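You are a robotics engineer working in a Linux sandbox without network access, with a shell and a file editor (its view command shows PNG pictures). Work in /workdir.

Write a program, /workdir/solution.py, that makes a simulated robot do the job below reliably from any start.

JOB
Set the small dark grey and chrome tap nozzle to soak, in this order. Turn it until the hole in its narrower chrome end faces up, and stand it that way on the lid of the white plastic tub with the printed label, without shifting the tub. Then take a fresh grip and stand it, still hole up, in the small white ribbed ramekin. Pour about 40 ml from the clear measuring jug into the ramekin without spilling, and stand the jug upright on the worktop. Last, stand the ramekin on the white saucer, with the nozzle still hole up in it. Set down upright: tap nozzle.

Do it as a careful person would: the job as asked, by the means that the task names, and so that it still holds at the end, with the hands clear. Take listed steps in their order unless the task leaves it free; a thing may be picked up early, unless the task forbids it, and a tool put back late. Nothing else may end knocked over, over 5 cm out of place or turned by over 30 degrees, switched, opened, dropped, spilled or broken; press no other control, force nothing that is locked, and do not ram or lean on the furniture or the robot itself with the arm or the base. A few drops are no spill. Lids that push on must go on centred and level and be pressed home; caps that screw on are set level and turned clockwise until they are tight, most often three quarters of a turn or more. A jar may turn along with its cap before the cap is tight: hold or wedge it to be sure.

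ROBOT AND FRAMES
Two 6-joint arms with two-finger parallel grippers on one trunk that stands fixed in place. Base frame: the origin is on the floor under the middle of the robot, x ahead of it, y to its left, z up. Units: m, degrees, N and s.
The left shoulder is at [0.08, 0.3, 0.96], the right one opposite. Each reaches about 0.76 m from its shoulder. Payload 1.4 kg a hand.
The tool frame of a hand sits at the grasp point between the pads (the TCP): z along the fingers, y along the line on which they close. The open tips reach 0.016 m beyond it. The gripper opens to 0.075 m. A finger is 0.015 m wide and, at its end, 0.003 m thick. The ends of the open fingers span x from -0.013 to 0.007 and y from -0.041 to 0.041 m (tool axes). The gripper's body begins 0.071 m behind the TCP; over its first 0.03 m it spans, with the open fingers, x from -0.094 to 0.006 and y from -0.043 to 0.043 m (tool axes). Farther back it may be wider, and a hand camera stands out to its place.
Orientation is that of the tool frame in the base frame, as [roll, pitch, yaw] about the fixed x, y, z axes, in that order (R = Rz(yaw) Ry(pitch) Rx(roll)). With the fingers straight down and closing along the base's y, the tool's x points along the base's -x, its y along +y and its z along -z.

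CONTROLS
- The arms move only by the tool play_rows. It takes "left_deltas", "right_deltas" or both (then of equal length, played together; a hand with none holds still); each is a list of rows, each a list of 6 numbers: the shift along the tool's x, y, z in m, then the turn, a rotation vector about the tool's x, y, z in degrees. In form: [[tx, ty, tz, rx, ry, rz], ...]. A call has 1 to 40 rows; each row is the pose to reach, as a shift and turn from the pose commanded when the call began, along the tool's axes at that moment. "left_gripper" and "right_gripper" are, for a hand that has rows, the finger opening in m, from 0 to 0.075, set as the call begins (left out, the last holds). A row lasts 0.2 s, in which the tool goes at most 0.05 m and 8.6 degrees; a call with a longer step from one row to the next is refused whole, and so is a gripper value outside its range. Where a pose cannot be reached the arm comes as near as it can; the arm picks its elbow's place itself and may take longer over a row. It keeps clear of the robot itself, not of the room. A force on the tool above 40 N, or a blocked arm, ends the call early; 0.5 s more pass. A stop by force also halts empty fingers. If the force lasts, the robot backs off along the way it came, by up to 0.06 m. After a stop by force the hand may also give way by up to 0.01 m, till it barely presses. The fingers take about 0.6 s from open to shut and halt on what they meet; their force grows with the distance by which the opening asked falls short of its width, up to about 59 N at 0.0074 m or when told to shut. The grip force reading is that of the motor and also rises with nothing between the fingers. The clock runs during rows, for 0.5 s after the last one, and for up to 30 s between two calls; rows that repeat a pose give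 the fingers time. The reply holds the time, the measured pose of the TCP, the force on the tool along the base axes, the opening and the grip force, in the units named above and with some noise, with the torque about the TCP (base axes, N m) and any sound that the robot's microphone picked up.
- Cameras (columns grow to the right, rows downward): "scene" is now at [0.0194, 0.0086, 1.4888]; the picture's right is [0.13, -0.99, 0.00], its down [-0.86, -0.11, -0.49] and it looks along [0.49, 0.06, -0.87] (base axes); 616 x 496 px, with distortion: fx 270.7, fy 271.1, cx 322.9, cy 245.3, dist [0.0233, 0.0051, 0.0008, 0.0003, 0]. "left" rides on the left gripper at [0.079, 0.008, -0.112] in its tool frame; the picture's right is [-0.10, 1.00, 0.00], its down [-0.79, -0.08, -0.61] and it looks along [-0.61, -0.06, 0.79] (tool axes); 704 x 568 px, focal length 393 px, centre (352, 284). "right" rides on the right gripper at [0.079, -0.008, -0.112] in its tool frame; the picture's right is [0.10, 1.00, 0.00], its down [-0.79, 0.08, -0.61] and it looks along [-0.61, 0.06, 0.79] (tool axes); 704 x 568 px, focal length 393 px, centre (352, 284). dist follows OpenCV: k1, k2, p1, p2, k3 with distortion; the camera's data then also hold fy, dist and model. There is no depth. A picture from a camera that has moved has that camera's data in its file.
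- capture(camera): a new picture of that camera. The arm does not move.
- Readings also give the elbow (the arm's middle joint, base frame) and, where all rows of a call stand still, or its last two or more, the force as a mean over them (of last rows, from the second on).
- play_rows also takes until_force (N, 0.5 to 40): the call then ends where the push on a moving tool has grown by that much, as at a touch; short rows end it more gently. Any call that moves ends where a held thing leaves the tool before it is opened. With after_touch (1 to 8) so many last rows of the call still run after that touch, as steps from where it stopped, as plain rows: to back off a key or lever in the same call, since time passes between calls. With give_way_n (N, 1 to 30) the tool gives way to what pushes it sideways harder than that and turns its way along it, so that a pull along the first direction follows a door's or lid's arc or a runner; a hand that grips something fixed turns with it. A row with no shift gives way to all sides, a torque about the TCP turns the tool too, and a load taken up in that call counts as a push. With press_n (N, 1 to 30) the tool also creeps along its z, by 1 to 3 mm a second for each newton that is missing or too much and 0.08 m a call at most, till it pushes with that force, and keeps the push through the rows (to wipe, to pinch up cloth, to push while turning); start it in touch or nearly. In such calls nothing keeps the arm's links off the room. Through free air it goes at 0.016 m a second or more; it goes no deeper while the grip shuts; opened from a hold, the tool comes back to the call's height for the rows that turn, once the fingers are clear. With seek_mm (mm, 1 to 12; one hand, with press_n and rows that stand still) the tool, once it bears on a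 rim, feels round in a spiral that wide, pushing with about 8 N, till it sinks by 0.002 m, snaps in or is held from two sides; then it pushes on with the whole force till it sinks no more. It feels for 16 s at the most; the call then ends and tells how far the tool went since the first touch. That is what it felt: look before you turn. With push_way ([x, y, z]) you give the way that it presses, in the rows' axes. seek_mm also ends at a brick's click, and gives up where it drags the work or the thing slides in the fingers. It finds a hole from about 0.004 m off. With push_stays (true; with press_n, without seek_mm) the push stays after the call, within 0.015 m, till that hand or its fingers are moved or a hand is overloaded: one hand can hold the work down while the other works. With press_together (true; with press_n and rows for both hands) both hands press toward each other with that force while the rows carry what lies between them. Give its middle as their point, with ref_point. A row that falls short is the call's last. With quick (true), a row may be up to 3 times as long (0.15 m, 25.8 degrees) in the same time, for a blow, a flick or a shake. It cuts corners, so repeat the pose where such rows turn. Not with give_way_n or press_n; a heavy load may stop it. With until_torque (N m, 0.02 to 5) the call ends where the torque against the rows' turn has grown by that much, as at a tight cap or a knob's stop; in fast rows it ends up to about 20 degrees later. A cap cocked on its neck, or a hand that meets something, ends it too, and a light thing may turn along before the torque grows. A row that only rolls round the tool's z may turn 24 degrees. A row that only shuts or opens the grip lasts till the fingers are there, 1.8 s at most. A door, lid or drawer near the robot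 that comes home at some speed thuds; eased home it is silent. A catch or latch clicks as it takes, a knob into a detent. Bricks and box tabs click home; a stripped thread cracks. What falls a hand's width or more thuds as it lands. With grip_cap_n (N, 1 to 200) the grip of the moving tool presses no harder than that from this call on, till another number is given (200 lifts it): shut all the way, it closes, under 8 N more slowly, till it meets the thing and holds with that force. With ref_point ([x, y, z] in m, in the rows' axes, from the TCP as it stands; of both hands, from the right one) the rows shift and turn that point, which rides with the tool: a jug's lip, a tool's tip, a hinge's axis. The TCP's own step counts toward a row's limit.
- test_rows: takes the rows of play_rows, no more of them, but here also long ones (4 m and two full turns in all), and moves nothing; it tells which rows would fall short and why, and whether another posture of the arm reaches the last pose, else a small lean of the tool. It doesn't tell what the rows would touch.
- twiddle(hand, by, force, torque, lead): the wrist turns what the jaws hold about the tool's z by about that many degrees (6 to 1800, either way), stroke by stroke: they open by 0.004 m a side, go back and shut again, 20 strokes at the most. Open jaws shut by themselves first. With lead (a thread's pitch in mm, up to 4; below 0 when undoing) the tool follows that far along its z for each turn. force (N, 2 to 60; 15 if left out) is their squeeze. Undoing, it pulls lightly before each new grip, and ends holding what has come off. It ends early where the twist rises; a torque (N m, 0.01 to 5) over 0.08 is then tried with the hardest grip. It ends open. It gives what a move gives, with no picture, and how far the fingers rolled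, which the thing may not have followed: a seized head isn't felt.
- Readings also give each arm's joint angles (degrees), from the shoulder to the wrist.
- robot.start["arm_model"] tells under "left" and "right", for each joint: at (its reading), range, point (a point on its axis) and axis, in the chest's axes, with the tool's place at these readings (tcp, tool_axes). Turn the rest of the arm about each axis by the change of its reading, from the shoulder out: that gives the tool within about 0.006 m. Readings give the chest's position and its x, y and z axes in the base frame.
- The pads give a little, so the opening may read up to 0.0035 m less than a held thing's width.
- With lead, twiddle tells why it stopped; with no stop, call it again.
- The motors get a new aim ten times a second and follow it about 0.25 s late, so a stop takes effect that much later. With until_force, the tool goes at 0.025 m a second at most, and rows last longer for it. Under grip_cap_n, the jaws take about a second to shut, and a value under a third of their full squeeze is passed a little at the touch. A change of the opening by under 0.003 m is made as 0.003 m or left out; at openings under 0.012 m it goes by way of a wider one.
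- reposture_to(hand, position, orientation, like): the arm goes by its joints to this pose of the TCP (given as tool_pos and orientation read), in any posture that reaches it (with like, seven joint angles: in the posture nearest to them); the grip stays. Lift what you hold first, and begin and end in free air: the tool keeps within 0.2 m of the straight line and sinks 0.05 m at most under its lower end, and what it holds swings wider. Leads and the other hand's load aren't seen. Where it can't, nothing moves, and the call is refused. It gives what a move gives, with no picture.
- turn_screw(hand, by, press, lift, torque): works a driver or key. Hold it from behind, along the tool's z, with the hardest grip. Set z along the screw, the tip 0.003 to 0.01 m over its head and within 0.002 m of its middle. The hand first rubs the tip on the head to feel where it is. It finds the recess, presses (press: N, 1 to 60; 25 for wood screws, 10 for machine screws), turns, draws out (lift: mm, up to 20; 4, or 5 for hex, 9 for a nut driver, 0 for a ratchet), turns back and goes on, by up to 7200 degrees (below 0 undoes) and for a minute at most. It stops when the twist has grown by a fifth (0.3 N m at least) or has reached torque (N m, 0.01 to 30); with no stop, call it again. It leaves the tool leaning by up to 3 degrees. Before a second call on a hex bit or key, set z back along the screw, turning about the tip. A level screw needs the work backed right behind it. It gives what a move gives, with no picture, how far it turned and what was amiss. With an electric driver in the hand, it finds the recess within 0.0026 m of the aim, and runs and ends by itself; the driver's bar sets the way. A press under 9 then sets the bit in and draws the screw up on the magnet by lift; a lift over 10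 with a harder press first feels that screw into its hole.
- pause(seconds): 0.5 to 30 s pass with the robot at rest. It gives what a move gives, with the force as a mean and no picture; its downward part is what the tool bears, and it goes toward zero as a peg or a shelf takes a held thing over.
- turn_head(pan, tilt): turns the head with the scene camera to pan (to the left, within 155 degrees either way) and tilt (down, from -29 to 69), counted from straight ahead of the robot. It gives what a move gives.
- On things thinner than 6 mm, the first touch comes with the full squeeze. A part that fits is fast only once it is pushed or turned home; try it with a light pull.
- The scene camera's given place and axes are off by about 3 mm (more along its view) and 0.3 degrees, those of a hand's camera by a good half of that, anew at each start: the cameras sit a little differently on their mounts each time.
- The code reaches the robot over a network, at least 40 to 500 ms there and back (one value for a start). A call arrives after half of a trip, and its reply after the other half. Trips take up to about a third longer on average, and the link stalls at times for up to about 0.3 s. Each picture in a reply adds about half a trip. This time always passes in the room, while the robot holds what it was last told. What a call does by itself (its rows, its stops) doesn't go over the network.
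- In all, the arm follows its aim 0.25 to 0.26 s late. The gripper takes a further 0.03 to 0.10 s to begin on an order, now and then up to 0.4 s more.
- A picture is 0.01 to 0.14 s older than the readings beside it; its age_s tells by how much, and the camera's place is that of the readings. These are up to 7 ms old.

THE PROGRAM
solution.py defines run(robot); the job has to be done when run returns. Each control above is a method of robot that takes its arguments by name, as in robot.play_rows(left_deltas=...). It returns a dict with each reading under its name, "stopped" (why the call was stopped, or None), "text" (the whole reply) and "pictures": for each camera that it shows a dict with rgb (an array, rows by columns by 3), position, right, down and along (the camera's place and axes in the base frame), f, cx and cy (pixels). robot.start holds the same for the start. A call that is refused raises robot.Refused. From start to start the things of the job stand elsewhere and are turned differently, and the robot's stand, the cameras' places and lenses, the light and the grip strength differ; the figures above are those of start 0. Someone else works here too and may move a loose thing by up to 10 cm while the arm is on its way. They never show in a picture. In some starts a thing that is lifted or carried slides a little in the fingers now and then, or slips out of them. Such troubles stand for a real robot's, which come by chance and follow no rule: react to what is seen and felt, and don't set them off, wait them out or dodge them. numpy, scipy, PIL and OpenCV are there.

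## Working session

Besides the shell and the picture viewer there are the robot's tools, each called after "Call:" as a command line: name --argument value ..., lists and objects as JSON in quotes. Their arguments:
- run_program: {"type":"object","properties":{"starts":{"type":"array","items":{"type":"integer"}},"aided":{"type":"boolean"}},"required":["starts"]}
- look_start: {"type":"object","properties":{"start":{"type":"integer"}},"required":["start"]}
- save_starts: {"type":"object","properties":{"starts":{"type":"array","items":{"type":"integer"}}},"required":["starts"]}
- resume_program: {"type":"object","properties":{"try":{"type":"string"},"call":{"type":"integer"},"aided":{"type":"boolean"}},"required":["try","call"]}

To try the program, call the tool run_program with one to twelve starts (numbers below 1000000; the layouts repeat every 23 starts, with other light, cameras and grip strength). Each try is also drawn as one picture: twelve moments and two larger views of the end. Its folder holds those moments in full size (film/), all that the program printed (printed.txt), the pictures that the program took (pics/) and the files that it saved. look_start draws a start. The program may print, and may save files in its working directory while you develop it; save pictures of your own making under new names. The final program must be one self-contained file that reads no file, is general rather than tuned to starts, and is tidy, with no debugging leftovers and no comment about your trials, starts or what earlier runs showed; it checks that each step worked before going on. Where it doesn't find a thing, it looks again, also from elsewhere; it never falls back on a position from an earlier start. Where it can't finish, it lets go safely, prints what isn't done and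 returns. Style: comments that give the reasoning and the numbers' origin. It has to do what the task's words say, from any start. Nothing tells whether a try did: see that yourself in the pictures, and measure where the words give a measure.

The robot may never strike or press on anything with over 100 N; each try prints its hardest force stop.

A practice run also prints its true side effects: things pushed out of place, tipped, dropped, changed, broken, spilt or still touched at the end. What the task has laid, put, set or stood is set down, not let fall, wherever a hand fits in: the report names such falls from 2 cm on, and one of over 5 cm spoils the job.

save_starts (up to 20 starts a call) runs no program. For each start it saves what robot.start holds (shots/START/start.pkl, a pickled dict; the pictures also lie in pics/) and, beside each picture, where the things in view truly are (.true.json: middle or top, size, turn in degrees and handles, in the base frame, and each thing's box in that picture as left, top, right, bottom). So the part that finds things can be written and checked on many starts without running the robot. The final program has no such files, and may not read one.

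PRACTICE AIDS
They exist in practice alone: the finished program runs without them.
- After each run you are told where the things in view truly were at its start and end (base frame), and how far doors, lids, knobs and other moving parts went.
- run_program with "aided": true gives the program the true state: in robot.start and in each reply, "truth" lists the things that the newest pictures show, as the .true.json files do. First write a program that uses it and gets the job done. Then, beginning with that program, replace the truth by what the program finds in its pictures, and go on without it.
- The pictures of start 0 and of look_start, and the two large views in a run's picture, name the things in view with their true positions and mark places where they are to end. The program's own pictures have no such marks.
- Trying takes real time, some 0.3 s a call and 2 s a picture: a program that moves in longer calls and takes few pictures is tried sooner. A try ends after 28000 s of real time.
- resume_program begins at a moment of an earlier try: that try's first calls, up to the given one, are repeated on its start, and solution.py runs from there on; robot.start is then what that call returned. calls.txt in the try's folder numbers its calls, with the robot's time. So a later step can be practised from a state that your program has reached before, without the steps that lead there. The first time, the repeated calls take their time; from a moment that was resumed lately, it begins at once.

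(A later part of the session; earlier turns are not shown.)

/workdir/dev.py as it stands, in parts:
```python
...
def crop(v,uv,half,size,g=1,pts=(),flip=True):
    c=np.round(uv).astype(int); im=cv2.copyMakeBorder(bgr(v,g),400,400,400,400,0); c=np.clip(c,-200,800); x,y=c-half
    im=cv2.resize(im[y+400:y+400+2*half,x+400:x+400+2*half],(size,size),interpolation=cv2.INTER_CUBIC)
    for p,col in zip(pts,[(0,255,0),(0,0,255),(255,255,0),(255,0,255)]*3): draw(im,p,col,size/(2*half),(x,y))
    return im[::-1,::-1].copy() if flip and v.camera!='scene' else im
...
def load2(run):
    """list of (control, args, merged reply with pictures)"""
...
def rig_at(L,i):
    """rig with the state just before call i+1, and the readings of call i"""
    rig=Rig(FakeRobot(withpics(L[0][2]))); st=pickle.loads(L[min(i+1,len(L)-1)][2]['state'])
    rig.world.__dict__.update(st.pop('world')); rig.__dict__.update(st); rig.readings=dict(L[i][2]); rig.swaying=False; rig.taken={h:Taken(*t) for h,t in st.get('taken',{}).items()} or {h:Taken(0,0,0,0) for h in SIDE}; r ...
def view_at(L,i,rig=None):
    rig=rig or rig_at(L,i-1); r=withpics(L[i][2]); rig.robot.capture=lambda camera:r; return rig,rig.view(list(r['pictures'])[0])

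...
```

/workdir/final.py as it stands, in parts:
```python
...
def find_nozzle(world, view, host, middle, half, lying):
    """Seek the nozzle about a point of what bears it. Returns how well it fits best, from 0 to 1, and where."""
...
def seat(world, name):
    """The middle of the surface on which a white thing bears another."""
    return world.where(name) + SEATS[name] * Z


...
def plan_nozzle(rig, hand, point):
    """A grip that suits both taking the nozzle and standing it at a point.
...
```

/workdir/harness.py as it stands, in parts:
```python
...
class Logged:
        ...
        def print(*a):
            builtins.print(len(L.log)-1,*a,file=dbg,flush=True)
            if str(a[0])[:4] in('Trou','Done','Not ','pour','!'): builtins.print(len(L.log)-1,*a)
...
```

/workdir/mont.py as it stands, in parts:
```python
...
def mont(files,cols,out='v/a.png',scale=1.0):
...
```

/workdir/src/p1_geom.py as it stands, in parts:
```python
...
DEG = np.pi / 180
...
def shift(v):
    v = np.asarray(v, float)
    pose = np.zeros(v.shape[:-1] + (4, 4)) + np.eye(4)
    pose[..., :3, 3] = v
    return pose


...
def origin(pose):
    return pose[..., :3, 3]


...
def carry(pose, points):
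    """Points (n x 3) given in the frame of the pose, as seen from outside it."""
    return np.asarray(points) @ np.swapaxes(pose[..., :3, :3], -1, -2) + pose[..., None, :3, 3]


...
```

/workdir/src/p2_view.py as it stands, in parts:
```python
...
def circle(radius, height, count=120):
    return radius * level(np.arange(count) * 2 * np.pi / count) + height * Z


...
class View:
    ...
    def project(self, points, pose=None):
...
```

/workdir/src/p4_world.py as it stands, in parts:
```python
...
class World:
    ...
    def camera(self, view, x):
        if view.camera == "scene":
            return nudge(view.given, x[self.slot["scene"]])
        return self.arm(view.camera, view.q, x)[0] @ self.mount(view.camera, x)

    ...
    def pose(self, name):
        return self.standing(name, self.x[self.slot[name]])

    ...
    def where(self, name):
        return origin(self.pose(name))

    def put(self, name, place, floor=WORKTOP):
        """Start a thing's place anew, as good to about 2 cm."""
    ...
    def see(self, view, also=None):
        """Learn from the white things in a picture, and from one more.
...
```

View /workdir/runs/047_start201/film.png

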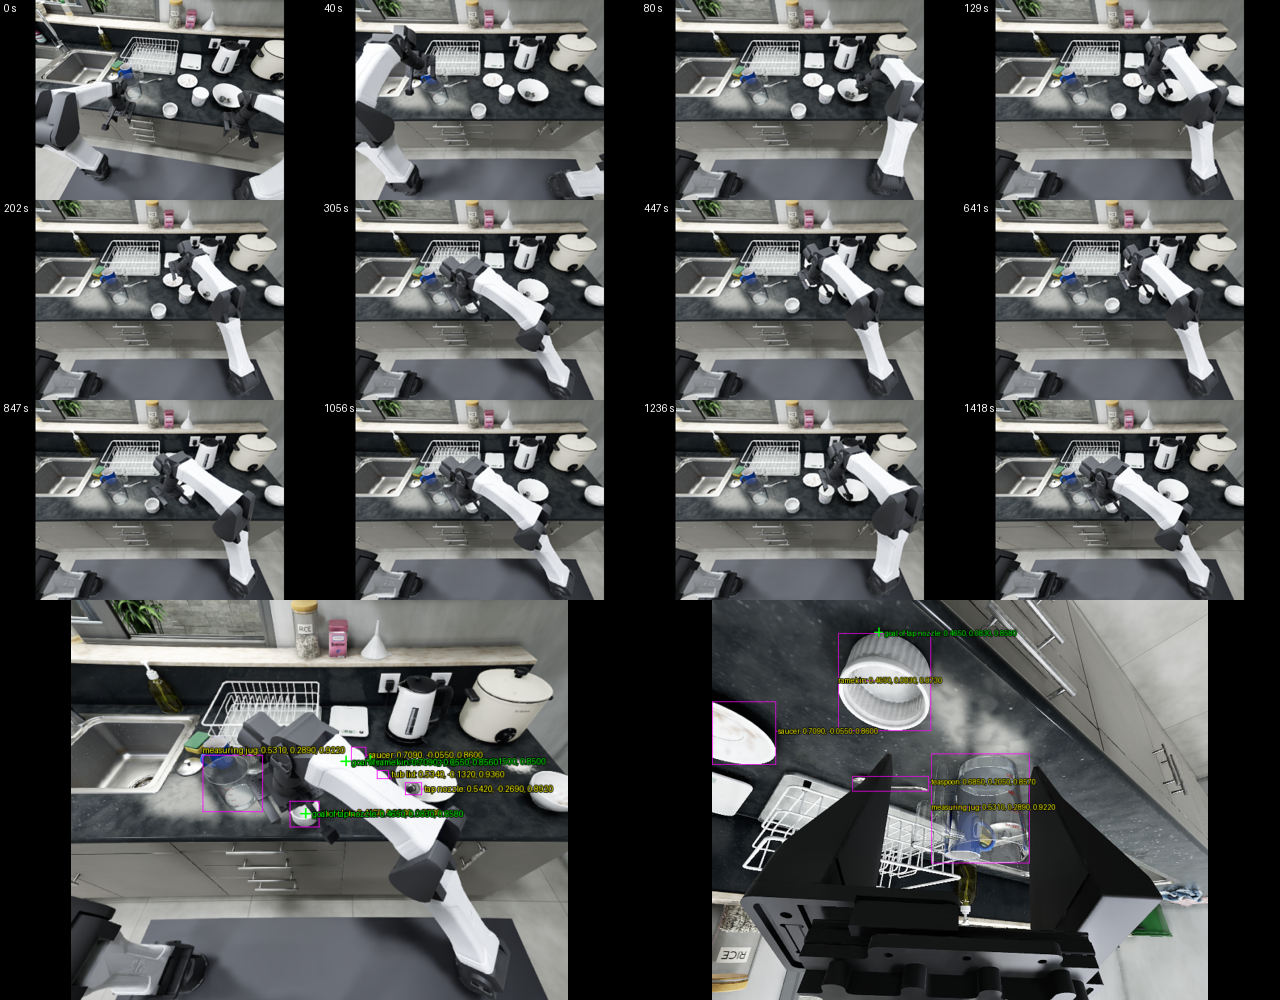

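```bash
cd /workdir; cat tv.py; python tv.py 2 1.0 047_start201:30 047_start201:46 047_start201:49 047_start201:52; grep -n "def find_nozzle" -B62 -A50 src/p4b_find.py | cut -d- -f2- | cut -c1-125
```

```text
from dev import *
# tv.py cols scale run:idx[:also] ...  overlay of traces, green = on an edge
ims=[]
for a in sys.argv[3:]:
    run,i,*also=a.split(':'); i=int(i); L,_=load2(run); rig,v=view_at(L,i); W=rig.world; also=also[0] if also and also[0] in W.floor else None
    r=W.see(v,also); names=[n for n in W.floor if (n in RINGS or n==also) and W.in_view(v,n)]; z=np.concatenate([np.zeros(6)]+[W.x[W.slot[n]] for n in names])
    im=bgr(v,.75); im[v.free==0]=im[v.free==0]*.7+[40,0,0]; s=float(sys.argv[2]); im=cv2.resize(im,None,fx=s,fy=s,interpolation=cv2.INTER_CUBIC); out={}
    for t in W.traces(v,names,z):
        if not len(t.normals): continue
        uv=t.pixels(z); off,st=v.edges(uv,t.normals,4,t.kind); ok=(st>t.contrast)&(abs(off)<t.within); out[t.name]=(len(ok),int(ok.sum()))
        draw(im,uv[ok],(0,200,0),s); draw(im,uv[~ok&(st>t.contrast)],(0,0,255),s); draw(im,uv[st<=t.contrast],(255,0,255),s)
    print(a,r,out); im=im if v.camera=='scene' else im[::-1,::-1].copy(); cv2.putText(im,str(i),(8,28),0,1,(0,255,0),2); ims.append(im)
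mont(ims,int(sys.argv[1]))
047_start201:30 {'bowl': True, 'saucer': True, 'tub': False} {'bowl': (113, 113), 'saucer': (53, 53), 'tub': (61, 44)}
047_start201:46 {'bowl': True, 'saucer': True, 'tub': False} {'bowl': (112, 112), 'saucer': (56, 56), 'tub': (52, 39)}
047_start201:49 {'bowl': True, 'saucer': True, 'tub': True} {'bowl': (83, 80), 'saucer': (16, 16), 'tub': (43, 38)}
047_start201:52 {'bowl': True, 'saucer': True, 'tub': True} {'bowl': (190, 190), 'saucer': (36, 36), 'tub': (103, 85)}
def sweep(view, field, points, weights, poses, cap, shape=np.positive):
    """The mean response of an outline in each pose; the cap keeps a few strong edges from winning."""
    responses = ((sample(field, view.project(carry(chunk, points))) * weights).sum(-1)
                 for chunk in np.array_split(poses, len(poses) // 10000 + 1))
    return np.concatenate([np.clip(shape(response) / cap, -1, 1).mean(-1) for response in responses])


def peaks(places, score, count, apart):
    score, found = score.copy(), []
    for _ in range(count):
        found.append(places[score.argmax()])
        score[np.linalg.norm(places - found[-1], axis=1) < apart] = -np.inf
    return found


def find_white(world, view, name, middle, half):
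    """Seek a white thing about a point, and at that point's height. Returns its place, or None."""
    step = 0.004
    places = places_about(middle, half, step)
    for other in set(world.floor) & set(RINGS) - {name}:
        if world.floor[other] == middle[2]:  # it can't stand inside another
            apart = RINGS[name][0][0] + RINGS[other][0][0] - 0.01
            places = places[np.linalg.norm(places - world.where(other), axis=1) > apart]
    world = world.supposing(name, middle[2])
    top = circle(*RINGS[name][-1], 32)
    field = slopes(view, max(1.2, 0.7 * step / pixel_size(view, middle)))
    score = sweep(view, field, top, loop_normals(view.project(top + middle)), shift(places), 0.2)
    best = FOUND, None
    for place in peaks(places, score, 6, 0.02):
        if not view.in_front(top + place):
            continue
        start = np.append(np.zeros(6), place)
        spread = np.diag(np.append(six(0.002, 0.1 * DEG), [0.01] * 3) ** 2)
        z, _, support = fit(lambda z: world.traces(view, [name], z), start, spread, (8, 5, 3, 3))
        if share(support, name, 26) > best[0]:
            best = share(support, name, 26), z[6:8]
    return best[1]


def glints(world, view):
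    """How much of each pixel's surroundings is as full of small edges as chrome is."""
    busy = blur((np.linalg.norm(slopes(view, 1.0), axis=-1) > 0.06).astype(np.float32), 2)
    for name in set(world.floor) - {"nozzle"}:  # ribs and print are busy too, but chrome may lie before them
        busy *= 1 - 0.5 * view.cover(carry(world.pose(name), BODIES[name][::4]), 3)
    return busy


def shine(view, busy, pose, poses):
    """How busy the nozzle's cone and thread are, and how calm its band and its ground, in poses near a given one."""
    eye = azimuth_of(origin(inverse(pose) @ view.pose))
    front, flanks = np.linspace(-0.8, 0.8, 5), np.array([-90, 90]) * DEG
    patches = [(0.6, front, [(0.018, 0.021), (0.017, 0.026), (0.015, 0.031), (0.013, 0.036), (0.013, 0.041)]),
               (0.3, front, [(0.016, 0.046), (0.016, 0.05), (0.016, 0.054)]),
               (-0.5, front, [(0.02, 0.006), (0.02, 0.01)]),
               (-0.5, flanks, [(0.027, 0.004), (0.027, 0.014), (0.025, 0.026), (0.023, 0.038), (0.024, 0.05)])]
    total = 0.0
    for weight, sides, rings in patches:
        points = np.vstack([radius * level(eye + sides) + height * Z for radius, height in rings])
        total = total + weight * sample(busy, view.project(carry(poses, points))).mean(-1)
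    return total


94:def find_nozzle(world, view, host, middle, half, lying):
    """Seek the nozzle about a point of what bears it. Returns how well it fits best, from 0 to 1, and where."""
    step = 0.002
    places = places_about(middle, half, step) * [1, 1, 0]
    if host:
        places = places[np.linalg.norm((places - middle)[:, :2], axis=1) <= half]
    else:
        places = places[world.room(places[:, None] + (WORKTOP + 0.019) * Z, 0.012, ["nozzle", "worktop"]) > 0]
    if not len(places):
        return 0.0, None
    field = slopes(view, max(1.0, 0.6 * step / pixel_size(view, middle)))
    world = world.supposing("nozzle", middle[2], host=host, lying=lying)
    fallen = "fallen" in world.features("nozzle")  # then its outline alone tells too little
    busy = glints(world, view) if fallen else None

    def rough(angle, places):
        pose = world.standing("nozzle", np.append(places[:, :2].mean(0), angle))
        poses = world.standing("nozzle", places + angle * Z)
        score = shine(view, busy, pose, poses) if fallen else 0.0
        for feature in world.features("nozzle"):
            points, normals, kind, _ = outline_of(feature, view, pose)
            every = slice(None, None, len(points) // 40 + 1)
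            shape = {"either": np.abs, "light": np.negative, "dark": np.positive}[kind]
            score = score + sweep(view, field, points[every], normals[every], poses, 0.1, shape)
        return score

    turns = np.arange(-180, 180, 10) * DEG if lying else np.zeros(1)
    # A turn counts as the way that it moves the nozzle's ends.
    trials = np.vstack([np.hstack([places[:, :2], np.tile(0.02 * level(a)[:2], (len(places), 1))]) for a in turns])
    best, white = (0.0, None), np.percentile(view.grey[view.free > 0], 95)
    for trial in peaks(trials, np.concatenate([rough(angle, places) for angle in turns]), 6, 0.008):
        start = np.concatenate([np.zeros(6), trial[:2], [azimuth_of(trial[2:])]])
        spread = np.diag(np.append(six(0.0005, 0.05 * DEG), [0.004, 0.004, 0.15]) ** 2)
        z, _, _ = fit(lambda z: world.traces(view, ["nozzle"], z), start, spread, (6, 4, 3, 3))
        if fallen:  # scaled to match: the nozzle gives 1.05 and more, a spoon 1.0, gleams up to 0.9
            fits = rough(z[8], z[None, 6:] * [1, 1, 0])[0] / 2
        else:
            fits = max(trace.share(z, 36) for trace in world.traces(view, ["nozzle"], z))
        # The lines of an empty white vessel may fit as well, but the nozzle is under half as bright.
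        part = NOZZLE_PARTS[-1] if "hole" in world.features("nozzle") else BODIES["nozzle"]
        inside = view.grey[view.cover(carry(world.standing("nozzle", z[6:]), part[::4])) & view.free > 0]
        if fits > best[0] and np.sum(inside < 0.7 * white) > 0.5 * len(inside):
            best = fits, z[6:]
    return best


# For each load: the point that it swings about, how far (in m and radians) it lies off by the mere
# give of the pads, and the steps in which larger slides and swings are sought.
PLAY = {"nozzle": (0.047 * Z, six(0.002, 1.2 * DEG), six(0.004, 7 * DEG)),
        "ramekin": (None, six(0.002, 3 * DEG), six(0.004, 5 * DEG)),
        "jug": (None, six(0.002, 1.2 * DEG), six(0.005, 4 * DEG))}
```

View /workdir/v/a.png

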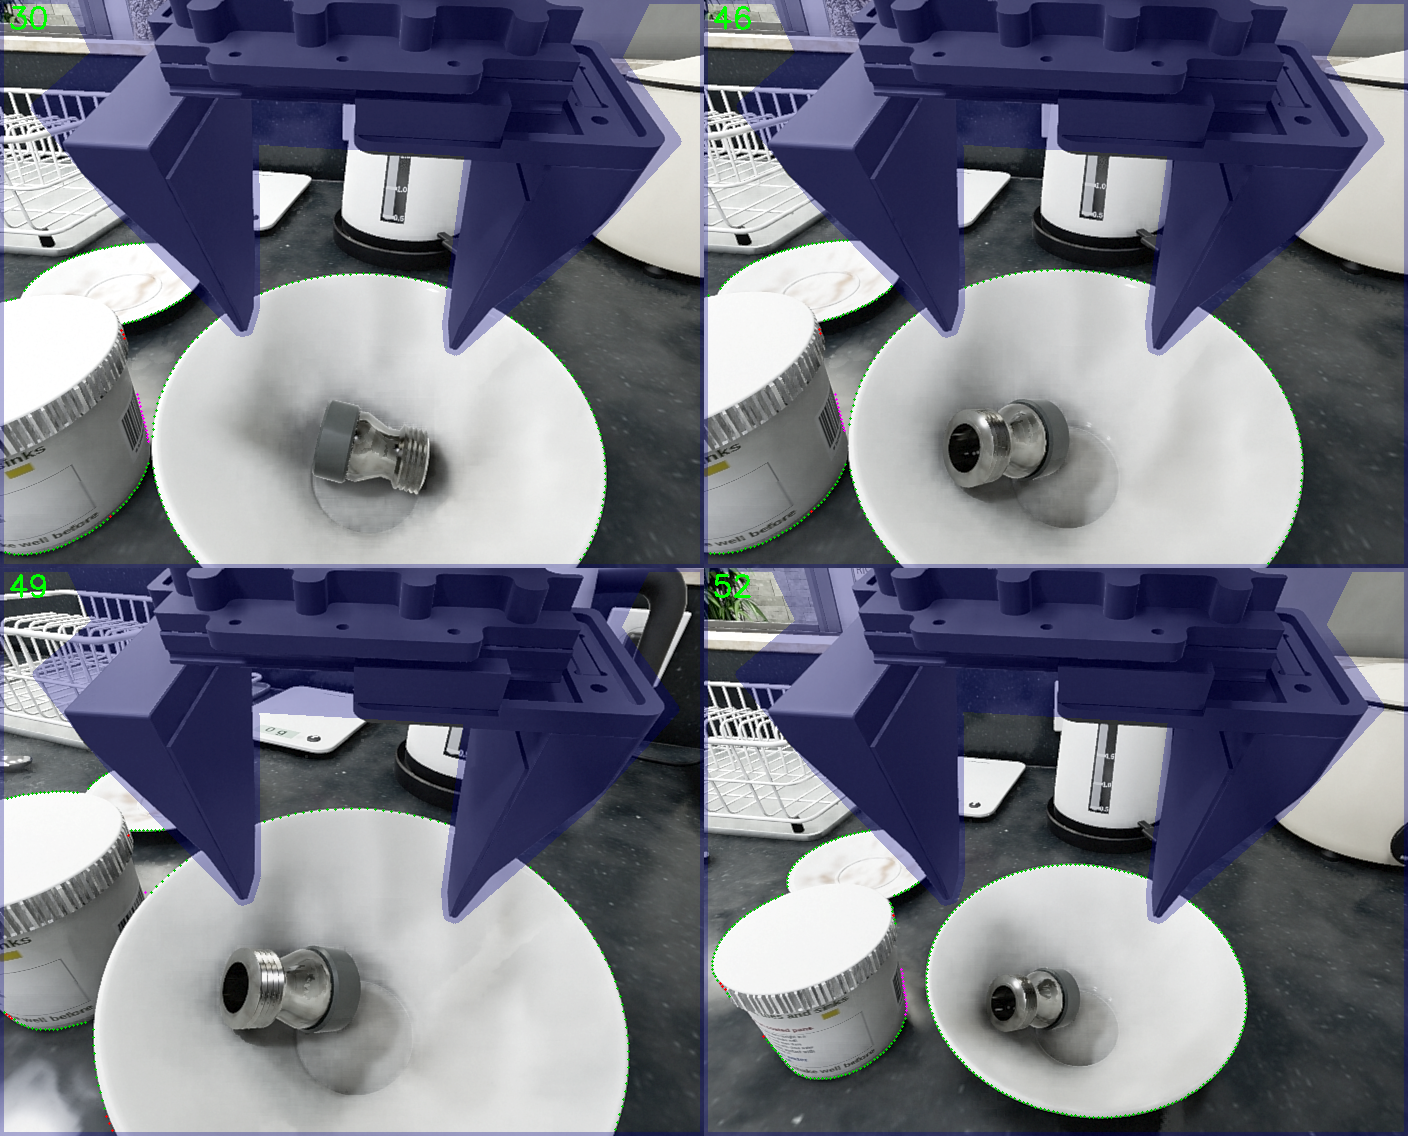

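```bash
cd /workdir; grep -n -i "lying\|\"bowl\"\|BOWL" src/p3_shapes.py src/p4_world.py src/p4b_find.py src/p5_motion.py src/p7_jug.py src/p8_pour.py | cut -c1-190; grep -n "def standing" -B3 -A42 src/p4_world.py | cut -d- -f2- | cut -c1-125; sed -n 1,75p src/p3_shapes.py; grep -n "def room" -A32 src/p4_world.py | cut -d- -f2- ; sed -n 402,440p src/p6_nozzle.py; sed -n 30,70p dev.py
```

```text
src/p3_shapes.py:8:    "bowl": [(0.0349, 0.0), (0.0603, 0.0318), (0.0949, 0.083), (0.0945, 0.0845)],
src/p3_shapes.py:32:LYING = shift(0.0187 * Z) @ spin(Y, 95.5 * DEG) @ shift(-0.029 * Z)  # resting on its band and its thread
src/p3_shapes.py:34:SEATS = {"bowl": 0.007, "tub": 0.095, "ramekin": 0.008, "saucer": 0.006}  # how high each bears a thing
src/p3_shapes.py:72:    "bowl": [(0, 0.007), (0.029, 0.007), (0.056, 0.033), (0.091, 0.085), (0.095, 0.085)],
src/p4_world.py:61:        self.lying = True  # whether the nozzle lies on its side
src/p4_world.py:92:        if name != "nozzle" or not self.lying:
src/p4_world.py:99:        return pose @ LYING
src/p4_world.py:106:        if name == "nozzle" and self.host == "ramekin" and not self.lying:
src/p4_world.py:108:        if name == "nozzle" and self.host is None and self.lying:
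src/p4_world.py:131:            self.lying = pose[2, 2] < 0.7
src/p4_world.py:132:            pose = pose @ inverse(LYING) if self.lying else pose
src/p4b_find.py:94:def find_nozzle(world, view, host, middle, half, lying):
src/p4b_find.py:105:    world = world.supposing("nozzle", middle[2], host=host, lying=lying)
src/p4b_find.py:120:    turns = np.arange(-180, 180, 10) * DEG if lying else np.zeros(1)
            return nudge(view.given, x[self.slot["scene"]])
        return self.arm(view.camera, view.q, x)[0] @ self.mount(view.camera, x)

88:    def standing(self, name, place):
        """A thing's pose at a place (x, y and its turn)."""
        place = np.asarray(place)
        pose = shift(place * [1, 1, 0] + self.floor.get(name, WORKTOP) * Z) @ spin(Z, place[..., 2])
        if name != "nozzle" or not self.lying:
            return pose
        if self.host:  # in a dish its band and its thread, 4 cm apart, may ride up the slope
            ends = carry(pose, [-0.02 * X, 0.02 * X])[..., :2] - self.where(self.host)[:2]
            reach = np.linalg.norm(ends, axis=-1) + 0.006  # a round end meets a slope before its middle does
            band, thread = np.moveaxis(np.interp(reach, *zip(*PROFILES[self.host])) - SEATS[self.host], -1, 0)
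            pose = raised_by((band + thread) / 2, pose) @ spin(Y, np.arctan2(band - thread, 0.04))
        return pose @ LYING

    def pose(self, name):
        return self.standing(name, self.x[self.slot[name]])

    def features(self, name):
        """The outlines that a thing is known by."""
        if name == "nozzle" and self.host == "ramekin" and not self.lying:
            return ["hole", "chrome"]  # the ramekin's wall hides the band, and drops of water may hide the hole
        if name == "nozzle" and self.host is None and self.lying:
            return ["fallen"]
        if name == "ramekin" and self.floor.get(name, WORKTOP) > WORKTOP:
            return ["rim"]  # white on the white saucer, only this stands out
        return [name]

    def where(self, name):
        return origin(self.pose(name))

    def put(self, name, place, floor=WORKTOP):
        """Start a thing's place anew, as good to about 2 cm."""
        slot = self.slot[name]
        if name == self.host:  # the nozzle rides along
            self.x[self.slot["nozzle"][:2]] += place[:2] - self.x[slot[:2]]
            self.floor["nozzle"] = floor + SEATS[name]
        self.x[slot[:len(place)]] = place
        self.covariance[slot] = self.covariance[:, slot] = 0
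        self.covariance[slot, slot] = np.array([0.02, 0.02, 0.3]) ** 2
        self.floor[name] = floor

    def leave(self, name, pose, floor):
        """A thing has left the hand in this pose."""
        if name == "nozzle":
# ---------------------------------------------------------------- shapes
# Sizes were measured by fitting outlines to close pictures of the things and of the hand.

WORKTOP = 0.85

# The white things, as (radius, height) rings of their silhouettes; the last ring is the top edge.
RINGS = {
    "bowl": [(0.0349, 0.0), (0.0603, 0.0318), (0.0949, 0.083), (0.0945, 0.0845)],
    "tub": [(0.0411, 0.0007), (0.0473, 0.0797), (0.0479, 0.0924), (0.0468, 0.0941)],
    "ramekin": [(0.0429, 0.0009), (0.0452, 0.0438), (0.0449, 0.0453)],
    "saucer": [(0.0752, 0.0183), (0.0747, 0.0195)],
}
BODIES = {name: solid(rings) for name, rings in RINGS.items()}

# The jug's frame has x toward the handle. Its rim is a circle that bulges out into the spout.
JUG_HEIGHT, JUG_RADIUS, JUG_FOOT, SPOUT, SPOUT_WIDTH = 0.144, 0.0584, 0.049, 0.0118, 17.3 * DEG
AROUND = np.arange(-180, 180, 3) * DEG
JUG_RIM = (level(AROUND + np.pi) * (JUG_RADIUS + SPOUT * np.exp(-(AROUND / SPOUT_WIDTH) ** 2))[:, None]
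           + JUG_HEIGHT * Z)
LIP = np.array([-JUG_RADIUS - SPOUT, 0.0, JUG_HEIGHT])
HANDLE = np.array([(0.07, 0, 0.134), (0.085, 0, 0.132)] + [(0.094, 0, z) for z in np.arange(0.04, 0.125, 0.016)])

# The nozzle's frame has z from the middle of the grey spray face to the hole. Its convex parts are
# the grey band, the chrome cone and neck, and the thread.
NOZZLE_PARTS = [solid(rings) for rings in (
    [(0.0183, 0.0), (0.0198, 0.0015), (0.0198, 0.016), (0.0192, 0.0165)],
    [(0.0185, 0.0165), (0.0185, 0.021), (0.0128, 0.036)],
    [(0.0128, 0.036), (0.0128, 0.043)],
    [(0.0145, 0.0425), (0.016, 0.0435), (0.016, 0.056), (0.015, 0.057)])]
NOZZLE_LENGTH = 0.057
LOOPS = {"hole": (circle(0.0099, NOZZLE_LENGTH, 40), "dark"), "rim": (circle(0.0452, 0.0445, 60), "light")}
LYING = shift(0.0187 * Z) @ spin(Y, 95.5 * DEG) @ shift(-0.029 * Z)  # resting on its band and its thread
RAMEKIN_INSIDE = 0.038
SEATS = {"bowl": 0.007, "tub": 0.095, "ramekin": 0.008, "saucer": 0.006}  # how high each bears a thing

BODIES["nozzle"] = np.vstack(NOZZLE_PARTS)
BODIES["jug"] = np.vstack([circle(JUG_FOOT, 0.0), JUG_RIM])
TOP_EDGES = {name: body[-120::5] for name, body in BODIES.items()}

# A finger's corners in the tool frame, y counted outward from its pad: the outer edge from the
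# tip to the shoulder, the inner edge from the tip to the root, and the tip's other corner.
FINGER = np.array([(0.0061, 0.0025, 0.0159), (0.0082, 0.0061, -0.0138), (0.0079, 0.0201, -0.0468),
                   (-0.005, 0.0, 0.0163), (-0.0263, 0.0003, -0.0098), (-0.0535, 0.0025, -0.0395),
                   (0.0052, 0.0, 0.016)])
FINGER_ROOT = np.array([(0.008, 0.0, -0.071), (0.008, 0.024, -0.071),
                        (-0.07, 0.0, -0.071), (-0.07, 0.024, -0.071)])
PALM = np.stack(grid([-0.094, 0.004], [-0.046, 0.046], [-0.1, -0.064]), -1)
OPEN = 0.075


def finger(gap, side, corners=FINGER):
    return (corners + gap / 2 * Y) * [1, side, 1]


def hand_parts(gap):
    """The convex parts of a hand that its camera sees."""
    return [PALM] + [finger(gap, side, np.vstack([FINGER, FINGER_ROOT])) for side in (-1, 1)]


# ---- for keeping clear: things are what lies under a profile, the robot and its load are balls

def distance_table(profile):
    """Signed distance from a round thing, by millimetres of height (rows) and of radius (columns)."""
    inside = np.zeros((400, 400), np.uint8)
    corners = [(0, 0)] + profile + [(profile[-1][0], 0)]
    cv2.fillPoly(inside, [np.round(np.array(corners) * 1000).astype(np.int32)], 1)
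    outward, inward = (cv2.distanceTransform(m, cv2.DIST_L2, cv2.DIST_MASK_PRECISE) for m in (1 - inside, inside))
    return (outward - inward) / 1000


PROFILES = {
    "bowl": [(0, 0.007), (0.029, 0.007), (0.056, 0.033), (0.091, 0.085), (0.095, 0.085)],
    "tub": [(0, 0.095), (0.048, 0.095)],
    "ramekin": [(0, 0.008), (0.036, 0.008), (0.04, 0.046), (0.045, 0.046)],
    "saucer": [(0, 0.006), (0.04, 0.007), (0.075, 0.02)],
146:    def room(self, centres, radii, ignore=()):
        """The least distance of balls (the last stack axis) from the worktop and the things on it."""
        obstacles = [(name, self.where(name)) for name in self.floor if name not in ignore]
        if "jug" in dict(obstacles):
            obstacles += [("handle", p) for p in carry(self.pose("jug"), [-0.058 * X, 0.07 * X, 0.088 * X])]
        distance = centres[..., 2] - WORKTOP + ("worktop" in ignore)
        for name, foot in obstacles:
            offset = centres - foot
            row, column = (np.clip(np.round(v * 1000), 0, 399).astype(int)
                           for v in (offset[..., 2], np.hypot(offset[..., 0], offset[..., 1])))
            distance = np.minimum(distance, DISTANCES[name][row, column])
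        return (distance - radii).min(-1)

    def ease(self, hand, tool):
        """How far poses stay within the arm's limits, in radians; a centimetre of reach counts as 10 degrees."""
        q, slack = self.readings_for(hand, tool)
        return np.minimum(np.minimum(q - LOWEST, HIGHEST - q).min(-1), slack * 1000 * DEG)

    # ---- learning from pictures

    def expect(self, measure):
        """What the numbers measure(x) should be, how they depend on the state, and how sure that is."""
        mean = measure(self.x)
        slope = np.array([(measure(self.x + 1e-5 * e) - mean) / 1e-5 for e in np.eye(len(self.x))]).T
        return mean, slope, slope @ self.covariance @ slope.T + 1e-8 * np.eye(len(mean))

    def absorb(self, expected, fitted, certainty):
        mean, slope, spread = expected
        gain = self.covariance @ slope.T @ np.linalg.inv(spread)
        self.x = self.x + gain @ (fitted - mean)
        self.covariance = self.covariance - gain @ (spread - certainty) @ gain.T

    def see_fingers(self, view, gap):
    if world.host != target or world.lying:
        raise Trouble("the nozzle didn't stay standing")


def keep_nozzle_up(rig):
    """See that the nozzle stands hole up in the ramekin, and stand it there again if not."""
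    locate_nozzle(rig, "right")
    if rig.world.host != "ramekin" or rig.world.lying:
        stand_nozzle(rig, "ramekin")
            for p in hand_parts(v.gap): v.free&=1-v.cover(p,5,W.mount(h))
    v.pose=W.camera(v,W.x)
    return v
def shot(st): return pickle.load(open(f'/workdir/shots/{st}/start.pkl','rb'))
def shot_truth(st):
    T=json.load(open(glob.glob(f"/workdir/shots/{st}/**/*scene.true.json",recursive=True)[0])); return {'truth':T if isinstance(T,list) else T.get('things',T)}
def true_world(st):
    W=mkworld(shot(st)); T=shot_truth(st)
    for n in RINGS:
        p=tpos(T,n)
        if p is None: p=tpos(T,'nozzle')-[.005,-.002,0]
        W.put(n,p[:2])
    j=tru(T,'measuring jug'); yaw=j['yaw']*DEG; W.put('jug',np.r_[(np.array(j['centre'])-.0145*level(np.array(yaw)))[:2],yaw]); return W
def load2(run):
    """list of (control, args, merged reply with pictures)"""
    import os
    log,notes=pickle.load(open(f'/workdir/runs/{run}/log.pkl','rb')); fs=sorted((f for f in os.listdir(f'/workdir/runs/{run}/pics') if f.endswith('.png')),key=lambda f:int(f.split('_')[0]))
    by={c:[f for f in fs if f.endswith(c+'.png')] for c in('left','right','scene')}
    for _,_,r in log[::-1]:
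        for c,p in (r.get('pictures') or {}).items(): p['file']=f'/workdir/runs/{run}/pics/'+by[c].pop() if by[c] else None
    for c,p in log[0][2]['pictures'].items(): p['file']=p['file'] or '/workdir/start0/pics/000_%s.png'%c
    out=[];m={}
    for name,kw,r in log:
        m={**{k:v for k,v in m.items() if 'out of reach' not in k},**r,'pictures':r.get('pictures') or {}}; out.append((name,kw,m))
    return out,notes
def withpics(r):
    return {**r,'pictures':{c:{**p,'rgb':cv2.imread(p['file'])[...,::-1]} for c,p in r['pictures'].items()}}
def jugpose(t):
    return shift(t['centre'])@spin(Z,t['yaw']*DEG)@spin(Y,-t['tilt']*DEG)@shift([-.0145,0,-.0725])

class FakeRobot:
    def __init__(s,start): s.start=start
def rig_at(L,i):
    """rig with the state just before call i+1, and the readings of call i"""
    rig=Rig(FakeRobot(withpics(L[0][2]))); st=pickle.loads(L[min(i+1,len(L)-1)][2]['state'])
    rig.world.__dict__.update(st.pop('world')); rig.__dict__.update(st); rig.readings=dict(L[i][2]); rig.swaying=False; rig.taken={h:Taken(*t) for h,t in st.get('taken',{}).items()} or {h:Taken(0,0,0,0) for h in SIDE}; return rig
def view_at(L,i,rig=None):
    rig=rig or rig_at(L,i-1); r=withpics(L[i][2]); rig.robot.capture=lambda camera:r; return rig,rig.view(list(r['pictures'])[0])

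SHOW=JUGERR=lambda *a:''
```

```bash
cd /workdir; sed -n 75,112p src/p3_shapes.py; sed -n 128,145p src/p4_world.py; grep -n "^from\|^import" src/p1_geom.py; grep -n "def sample" -A14 src/p2_view.py; cat > t117.py <<'E'
from dev import *
DEBUG=True
L,_=load2('047_start201'); ims=[]
for i in (30,46,49,110,113):
    if L[i][0]!='capture': i=[k for k in range(i,i+9) if L[k][0]=='capture'][0]
    _,v=view_at(L,i); rig=rig_at(L,i); W=rig.world; v.pose=W.camera(v,W.x)
    t=time.time(); f,p=find_nozzle(W,v,'bowl',seat(W,'bowl'),float(sys.argv[1]),True); t=time.time()-t
    W.host,W.lying='bowl',True; W.put('nozzle',p,seat(W,'bowl')[2]); W.see(v,'nozzle'); N=W.pose('nozzle')
    print(i,round(f,2),'mid',(origin(N@shift(.029*Z))-W.where('bowl'))*1e3,'axis',N[:3,2],'elev',np.arcsin(N[2,2])/DEG,f'{t:.1f}s')
    if i in(46,49): print('  plan',plan_nozzle(rig,'right',seat(W,'tub'))[0])
    ims.append(crop(v,v.project(origin(N@shift(.029*Z))[None])[0],110,440,pts=[v.project(carry(N,np.vstack([circle(.0198,.0015,30),circle(.0198,.016,30),circle(.016,.056,30),circle(.0099,.057,20)])))]))
mont(ims,3)
E
python t117.py 0.042
```

```text
    "saucer": [(0, 0.006), (0.04, 0.007), (0.075, 0.02)],
    "jug": [(0, 0.04), (0.05, 0.04), (0.057, 0.145), (0.06, 0.145)],
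    "handle": [(0, 0.14), (0.013, 0.14)],
    "nozzle": [(0, NOZZLE_LENGTH), (0.017, NOZZLE_LENGTH), (0.017, 0.025), (0.02, 0.02)],
}
DISTANCES = {name: distance_table(profile) for name, profile in PROFILES.items()}


def balls(centres, radius):
    centres = np.reshape(centres, (-1, 3))
    return np.column_stack([centres, np.full(len(centres), radius)])


def hand_balls(gap):
    """A hand as balls (x, y, z, radius) in the tool frame: fingers, palm, motor, camera and its stalk."""
    z = np.linspace(0.016, -0.064, 11)
    thickness = np.interp(-z, [-0.016, 0.014, 0.047, 0.064], [0.003, 0.007, 0.02, 0.022])
    back = np.linspace(-0.006, -0.094, 11)  # the hollow back of a finger counts as filled
    front = np.full(len(z), 0.007)
    sections = [(front, 0 * z), (front, thickness), (back, 0 * z), (back, thickness), ((back + front) / 2, thickness)]
    skin = np.vstack([np.column_stack([x, y, z]) for x, y in sections])
    return np.vstack([balls([finger(gap, side, skin) for side in (-1, 1)], 0.0),
                      balls(np.stack(grid([-0.078, -0.044, -0.01], [-0.028, 0, 0.028], [-0.087]), -1), 0.018),
                      balls([(-0.044, 0, -0.125)], 0.034), balls([(-0.083, 0, -0.113)], 0.018),
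                      balls([(0.086, -0.008, -0.118), (0.086, 0.008, -0.118)], 0.018),
                      balls([(x, 0, -0.121) for x in (0.0, 0.02, 0.04, 0.06)], 0.008)])


def arm_balls(joints):
    """The forearm and the wrist as balls, from the places of their joints."""
    elbow, forearm_end, wrist = np.moveaxis(joints, -2, 0)
    centres = [elbow + part * (forearm_end - elbow) for part in (0, 0.25, 0.5, 0.75, 1)] + [wrist]
    return np.stack(centres, -2), np.full(6, 0.042)


LOADS = {
    "nozzle": np.vstack([balls(circle(0.017, 0.003, 8), 0.003), balls([(0, 0, 0.042)], 0.016)]),
    "ramekin": balls([circle(0.04, z, 16) for z in (0.005, 0.04)], 0.005),
    def leave(self, name, pose, floor):
        """A thing has left the hand in this pose."""
        if name == "nozzle":
            self.lying = pose[2, 2] < 0.7
            pose = pose @ inverse(LYING) if self.lying else pose
        self.put(name, [*pose[:2, 3], azimuth_of(pose[:3, 0])], floor)

    def supposing(self, name, floor, **facts):
        """A copy in which a thing stands at the given height, for trying places out."""
        other = copy(self)
        vars(other).update(facts, floor={**self.floor, name: floor})
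        return other

    def loosen(self, key, spread):
        self.covariance[self.slot[key], self.slot[key]] += spread ** 2

    # ---- keeping clear

11:from collections import namedtuple
12:from copy import copy
14:import cv2
15:import numpy as np
16:from numpy.lib.stride_tricks import sliding_window_view
17:from scipy.ndimage import gaussian_filter1d, maximum_filter1d, minimum_filter
18:from scipy.spatial.transform import Rotation
5:def sample(image, uv):
6-    """The image's values at pixel places, interpolated."""
7-    flat = np.clip(uv, -9, 9999).astype(np.float32).reshape(-1, 2)
8-    rows = -(-len(flat) // 1024)  # remap takes at most 32767 places a row
9-    table = np.resize(flat, (max(rows, 1), 1024, 2))
10-    values = cv2.remap(image, table, None, cv2.INTER_LINEAR, borderMode=cv2.BORDER_CONSTANT)
11-    return values.reshape((-1,) + image.shape[2:])[:len(flat)].reshape(uv.shape[:-1] + image.shape[2:])
12-
13-
14-def blur(image, sigma):
15-    return cv2.GaussianBlur(image, (0, 0), sigma)
16-
17-
18-def circle(radius, height, count=120):
19-    return radius * level(np.arange(count) * 2 * np.pi / count) + height * Z
30 0.83 mid [ 4.1948 -1.9706 25.7   ] axis [-0.1023 -0.9901 -0.0958] elev -5.5 1.6s
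46 0.58 mid [-13.8698  28.876   42.1512] axis [ 0.7056 -0.1425 -0.6941] elev -43.95465345883915 1.5s
plan 95.0 180.0 33.0 -10.0 -3.488697667257818 -2.702603208587759
  plan -3.488697667257818
49 0.64 mid [-5.4922 30.674  42.7779] axis [-0.5855  0.5168  0.6245] elev 38.64794110020231 0.9s
plan 50.0 180.0 -14.999999999999998 0.0 1.0 1.0
  plan 1.0
110 0.63 mid [-15.1744  29.8987  44.0511] axis [ 0.6879 -0.1417 -0.7119] elev -45.3880441836197 1.2s
113 0.61 mid [-5.9048 30.5975 42.6706] axis [-0.6049  0.4999  0.6199] elev 38.30542860793872 1.3s
```

View /workdir/v/a.png

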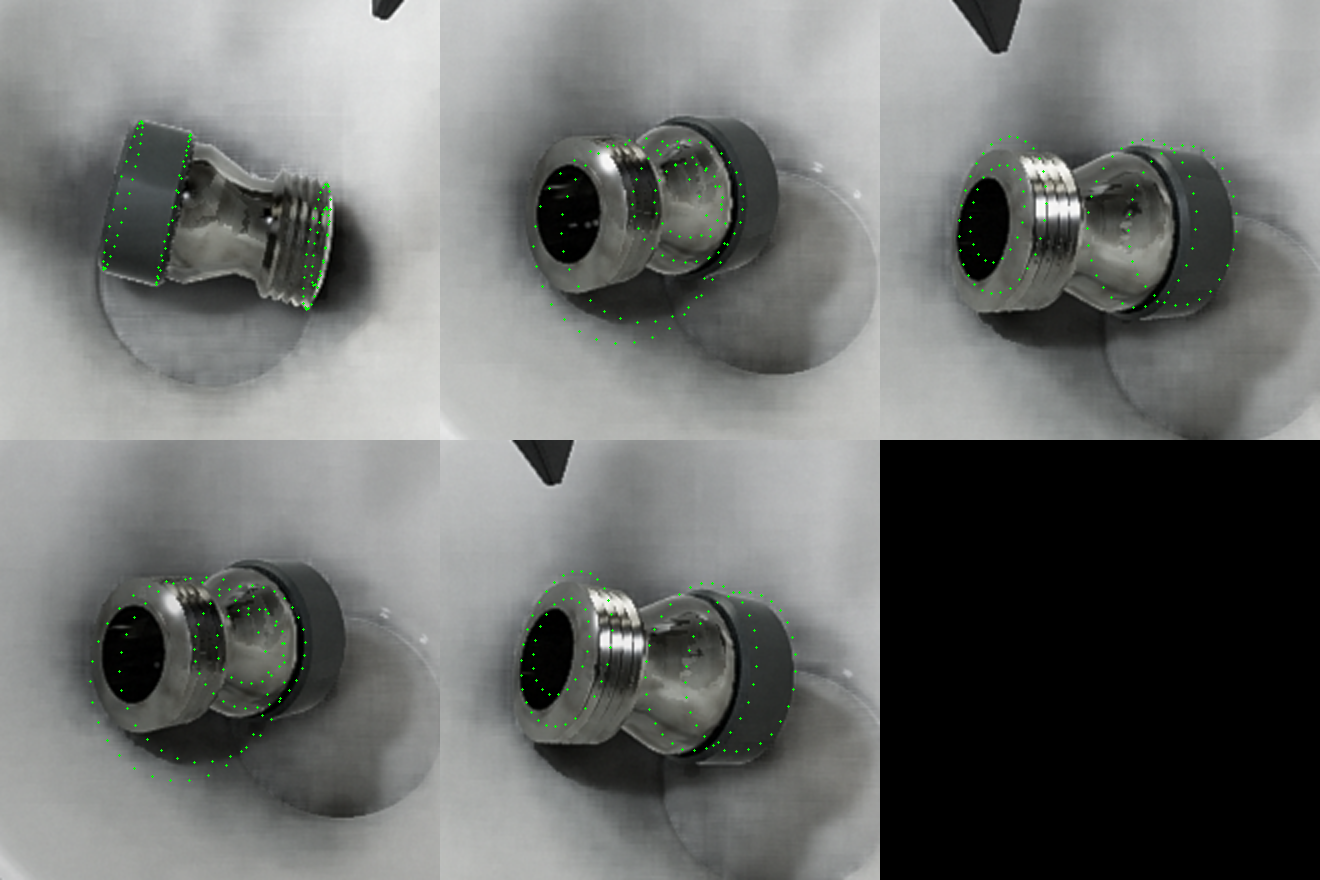

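```bash
cd /workdir; ls; wc -l src/*.py solution.py; diff -r src bak/src12 && echo same; cat t117.py
```

```text
bak
base.py
build.py
cal.pkl
cam.py
dev.py
e0.py
e1.py
e10.py
e11.py
e12.py
e13.py
e14.py
e15.py
e2.py
e3.py
e4.py
e5.py
e6.py
e60.py
e61.py
e7.py
e8.py
e9.py
ed.py
ev.py
final.py
final12.py
fit.py
harness.py
holeviews.pkl
jugviews.pkl
kin.py
lead.npy
lead.pkl
lib.py
m1.py
m2.py
m3.py
m4.py
m5.py
m6.py
m7.py
mont.py
nozviews.pkl
o1.txt
o2.txt
pics
runs
runs_x
shots
sl.py
sl2.py
solution.py
src
start0
t1.py
t10.py
t100.py
t101.py
t102.py
t103.py
t104.py
t105.py
t106.py
t11.py
t110.py
t111.py
t112.py
t113.py
t114.py
t115.py
t116.py
t117.py
t12.py
t13.py
t14.py
t15.py
t16.py
t17.py
t18.py
t19.py
t2.py
t20.py
t21.py
t22.py
t23.py
t24.py
t25.py
t26.py
t27.py
t28.py
t29.py
t3.py
t30.py
t31.py
t32.py
t33.py
t34.py
t35.py
t36.py
t37.py
t38.py
t39.py
t4.py
t40.py
t41.py
t42.py
t43.py
t44.py
t45.py
t46.py
t47.py
t48.py
t49.py
t5.py
t50.py
t51.py
t52.py
t53.py
t54.py
t55.py
t56.py
t57.py
t58.py
t59.py
t6.py
t60.py
t61.py
t62.py
t63.py
t64.py
t65.py
t66.py
t67.py
t68.py
t69.py
t7.py
t70.py
t71.py
t72.py
t73.py
t74.py
t75.py
t76.py
t77.py
t78.py
t79.py
t8.py
t80.py
t81.py
t82.py
t83.py
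t84.py
t85.py
t86.py
t87.py
t88.py
t89.py
t9.py
t90.py
t91.py
t92.py
t93.py
t94.py
t95.py
t96.py
t97.py
t98.py
t99.py
tab.py
tl.py
tp.py
tv.py
v
wt.pkl
wtviews.pkl
x.py
   177 src/p1_geom.py
   168 src/p2_view.py
   120 src/p3_shapes.py
   296 src/p4_world.py
   218 src/p4b_find.py
   430 src/p5_motion.py
   410 src/p6_nozzle.py
   149 src/p7_jug.py
   173 src/p8_pour.py
   135 src/p9_ramekin.py
  2255 solution.py
  4531 total
same
from dev import *
DEBUG=True
L,_=load2('047_start201'); ims=[]
for i in (30,46,49,110,113):
    if L[i][0]!='capture': i=[k for k in range(i,i+9) if L[k][0]=='capture'][0]
    _,v=view_at(L,i); rig=rig_at(L,i); W=rig.world; v.pose=W.camera(v,W.x)
    t=time.time(); f,p=find_nozzle(W,v,'bowl',seat(W,'bowl'),float(sys.argv[1]),True); t=time.time()-t
    W.host,W.lying='bowl',True; W.put('nozzle',p,seat(W,'bowl')[2]); W.see(v,'nozzle'); N=W.pose('nozzle')
    print(i,round(f,2),'mid',(origin(N@shift(.029*Z))-W.where('bowl'))*1e3,'axis',N[:3,2],'elev',np.arcsin(N[2,2])/DEG,f'{t:.1f}s')
    if i in(46,49): print('  plan',plan_nozzle(rig,'right',seat(W,'tub'))[0])
    ims.append(crop(v,v.project(origin(N@shift(.029*Z))[None])[0],110,440,pts=[v.project(carry(N,np.vstack([circle(.0198,.0015,30),circle(.0198,.016,30),circle(.016,.056,30),circle(.0099,.057,20)])))]))
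mont(ims,3)
```

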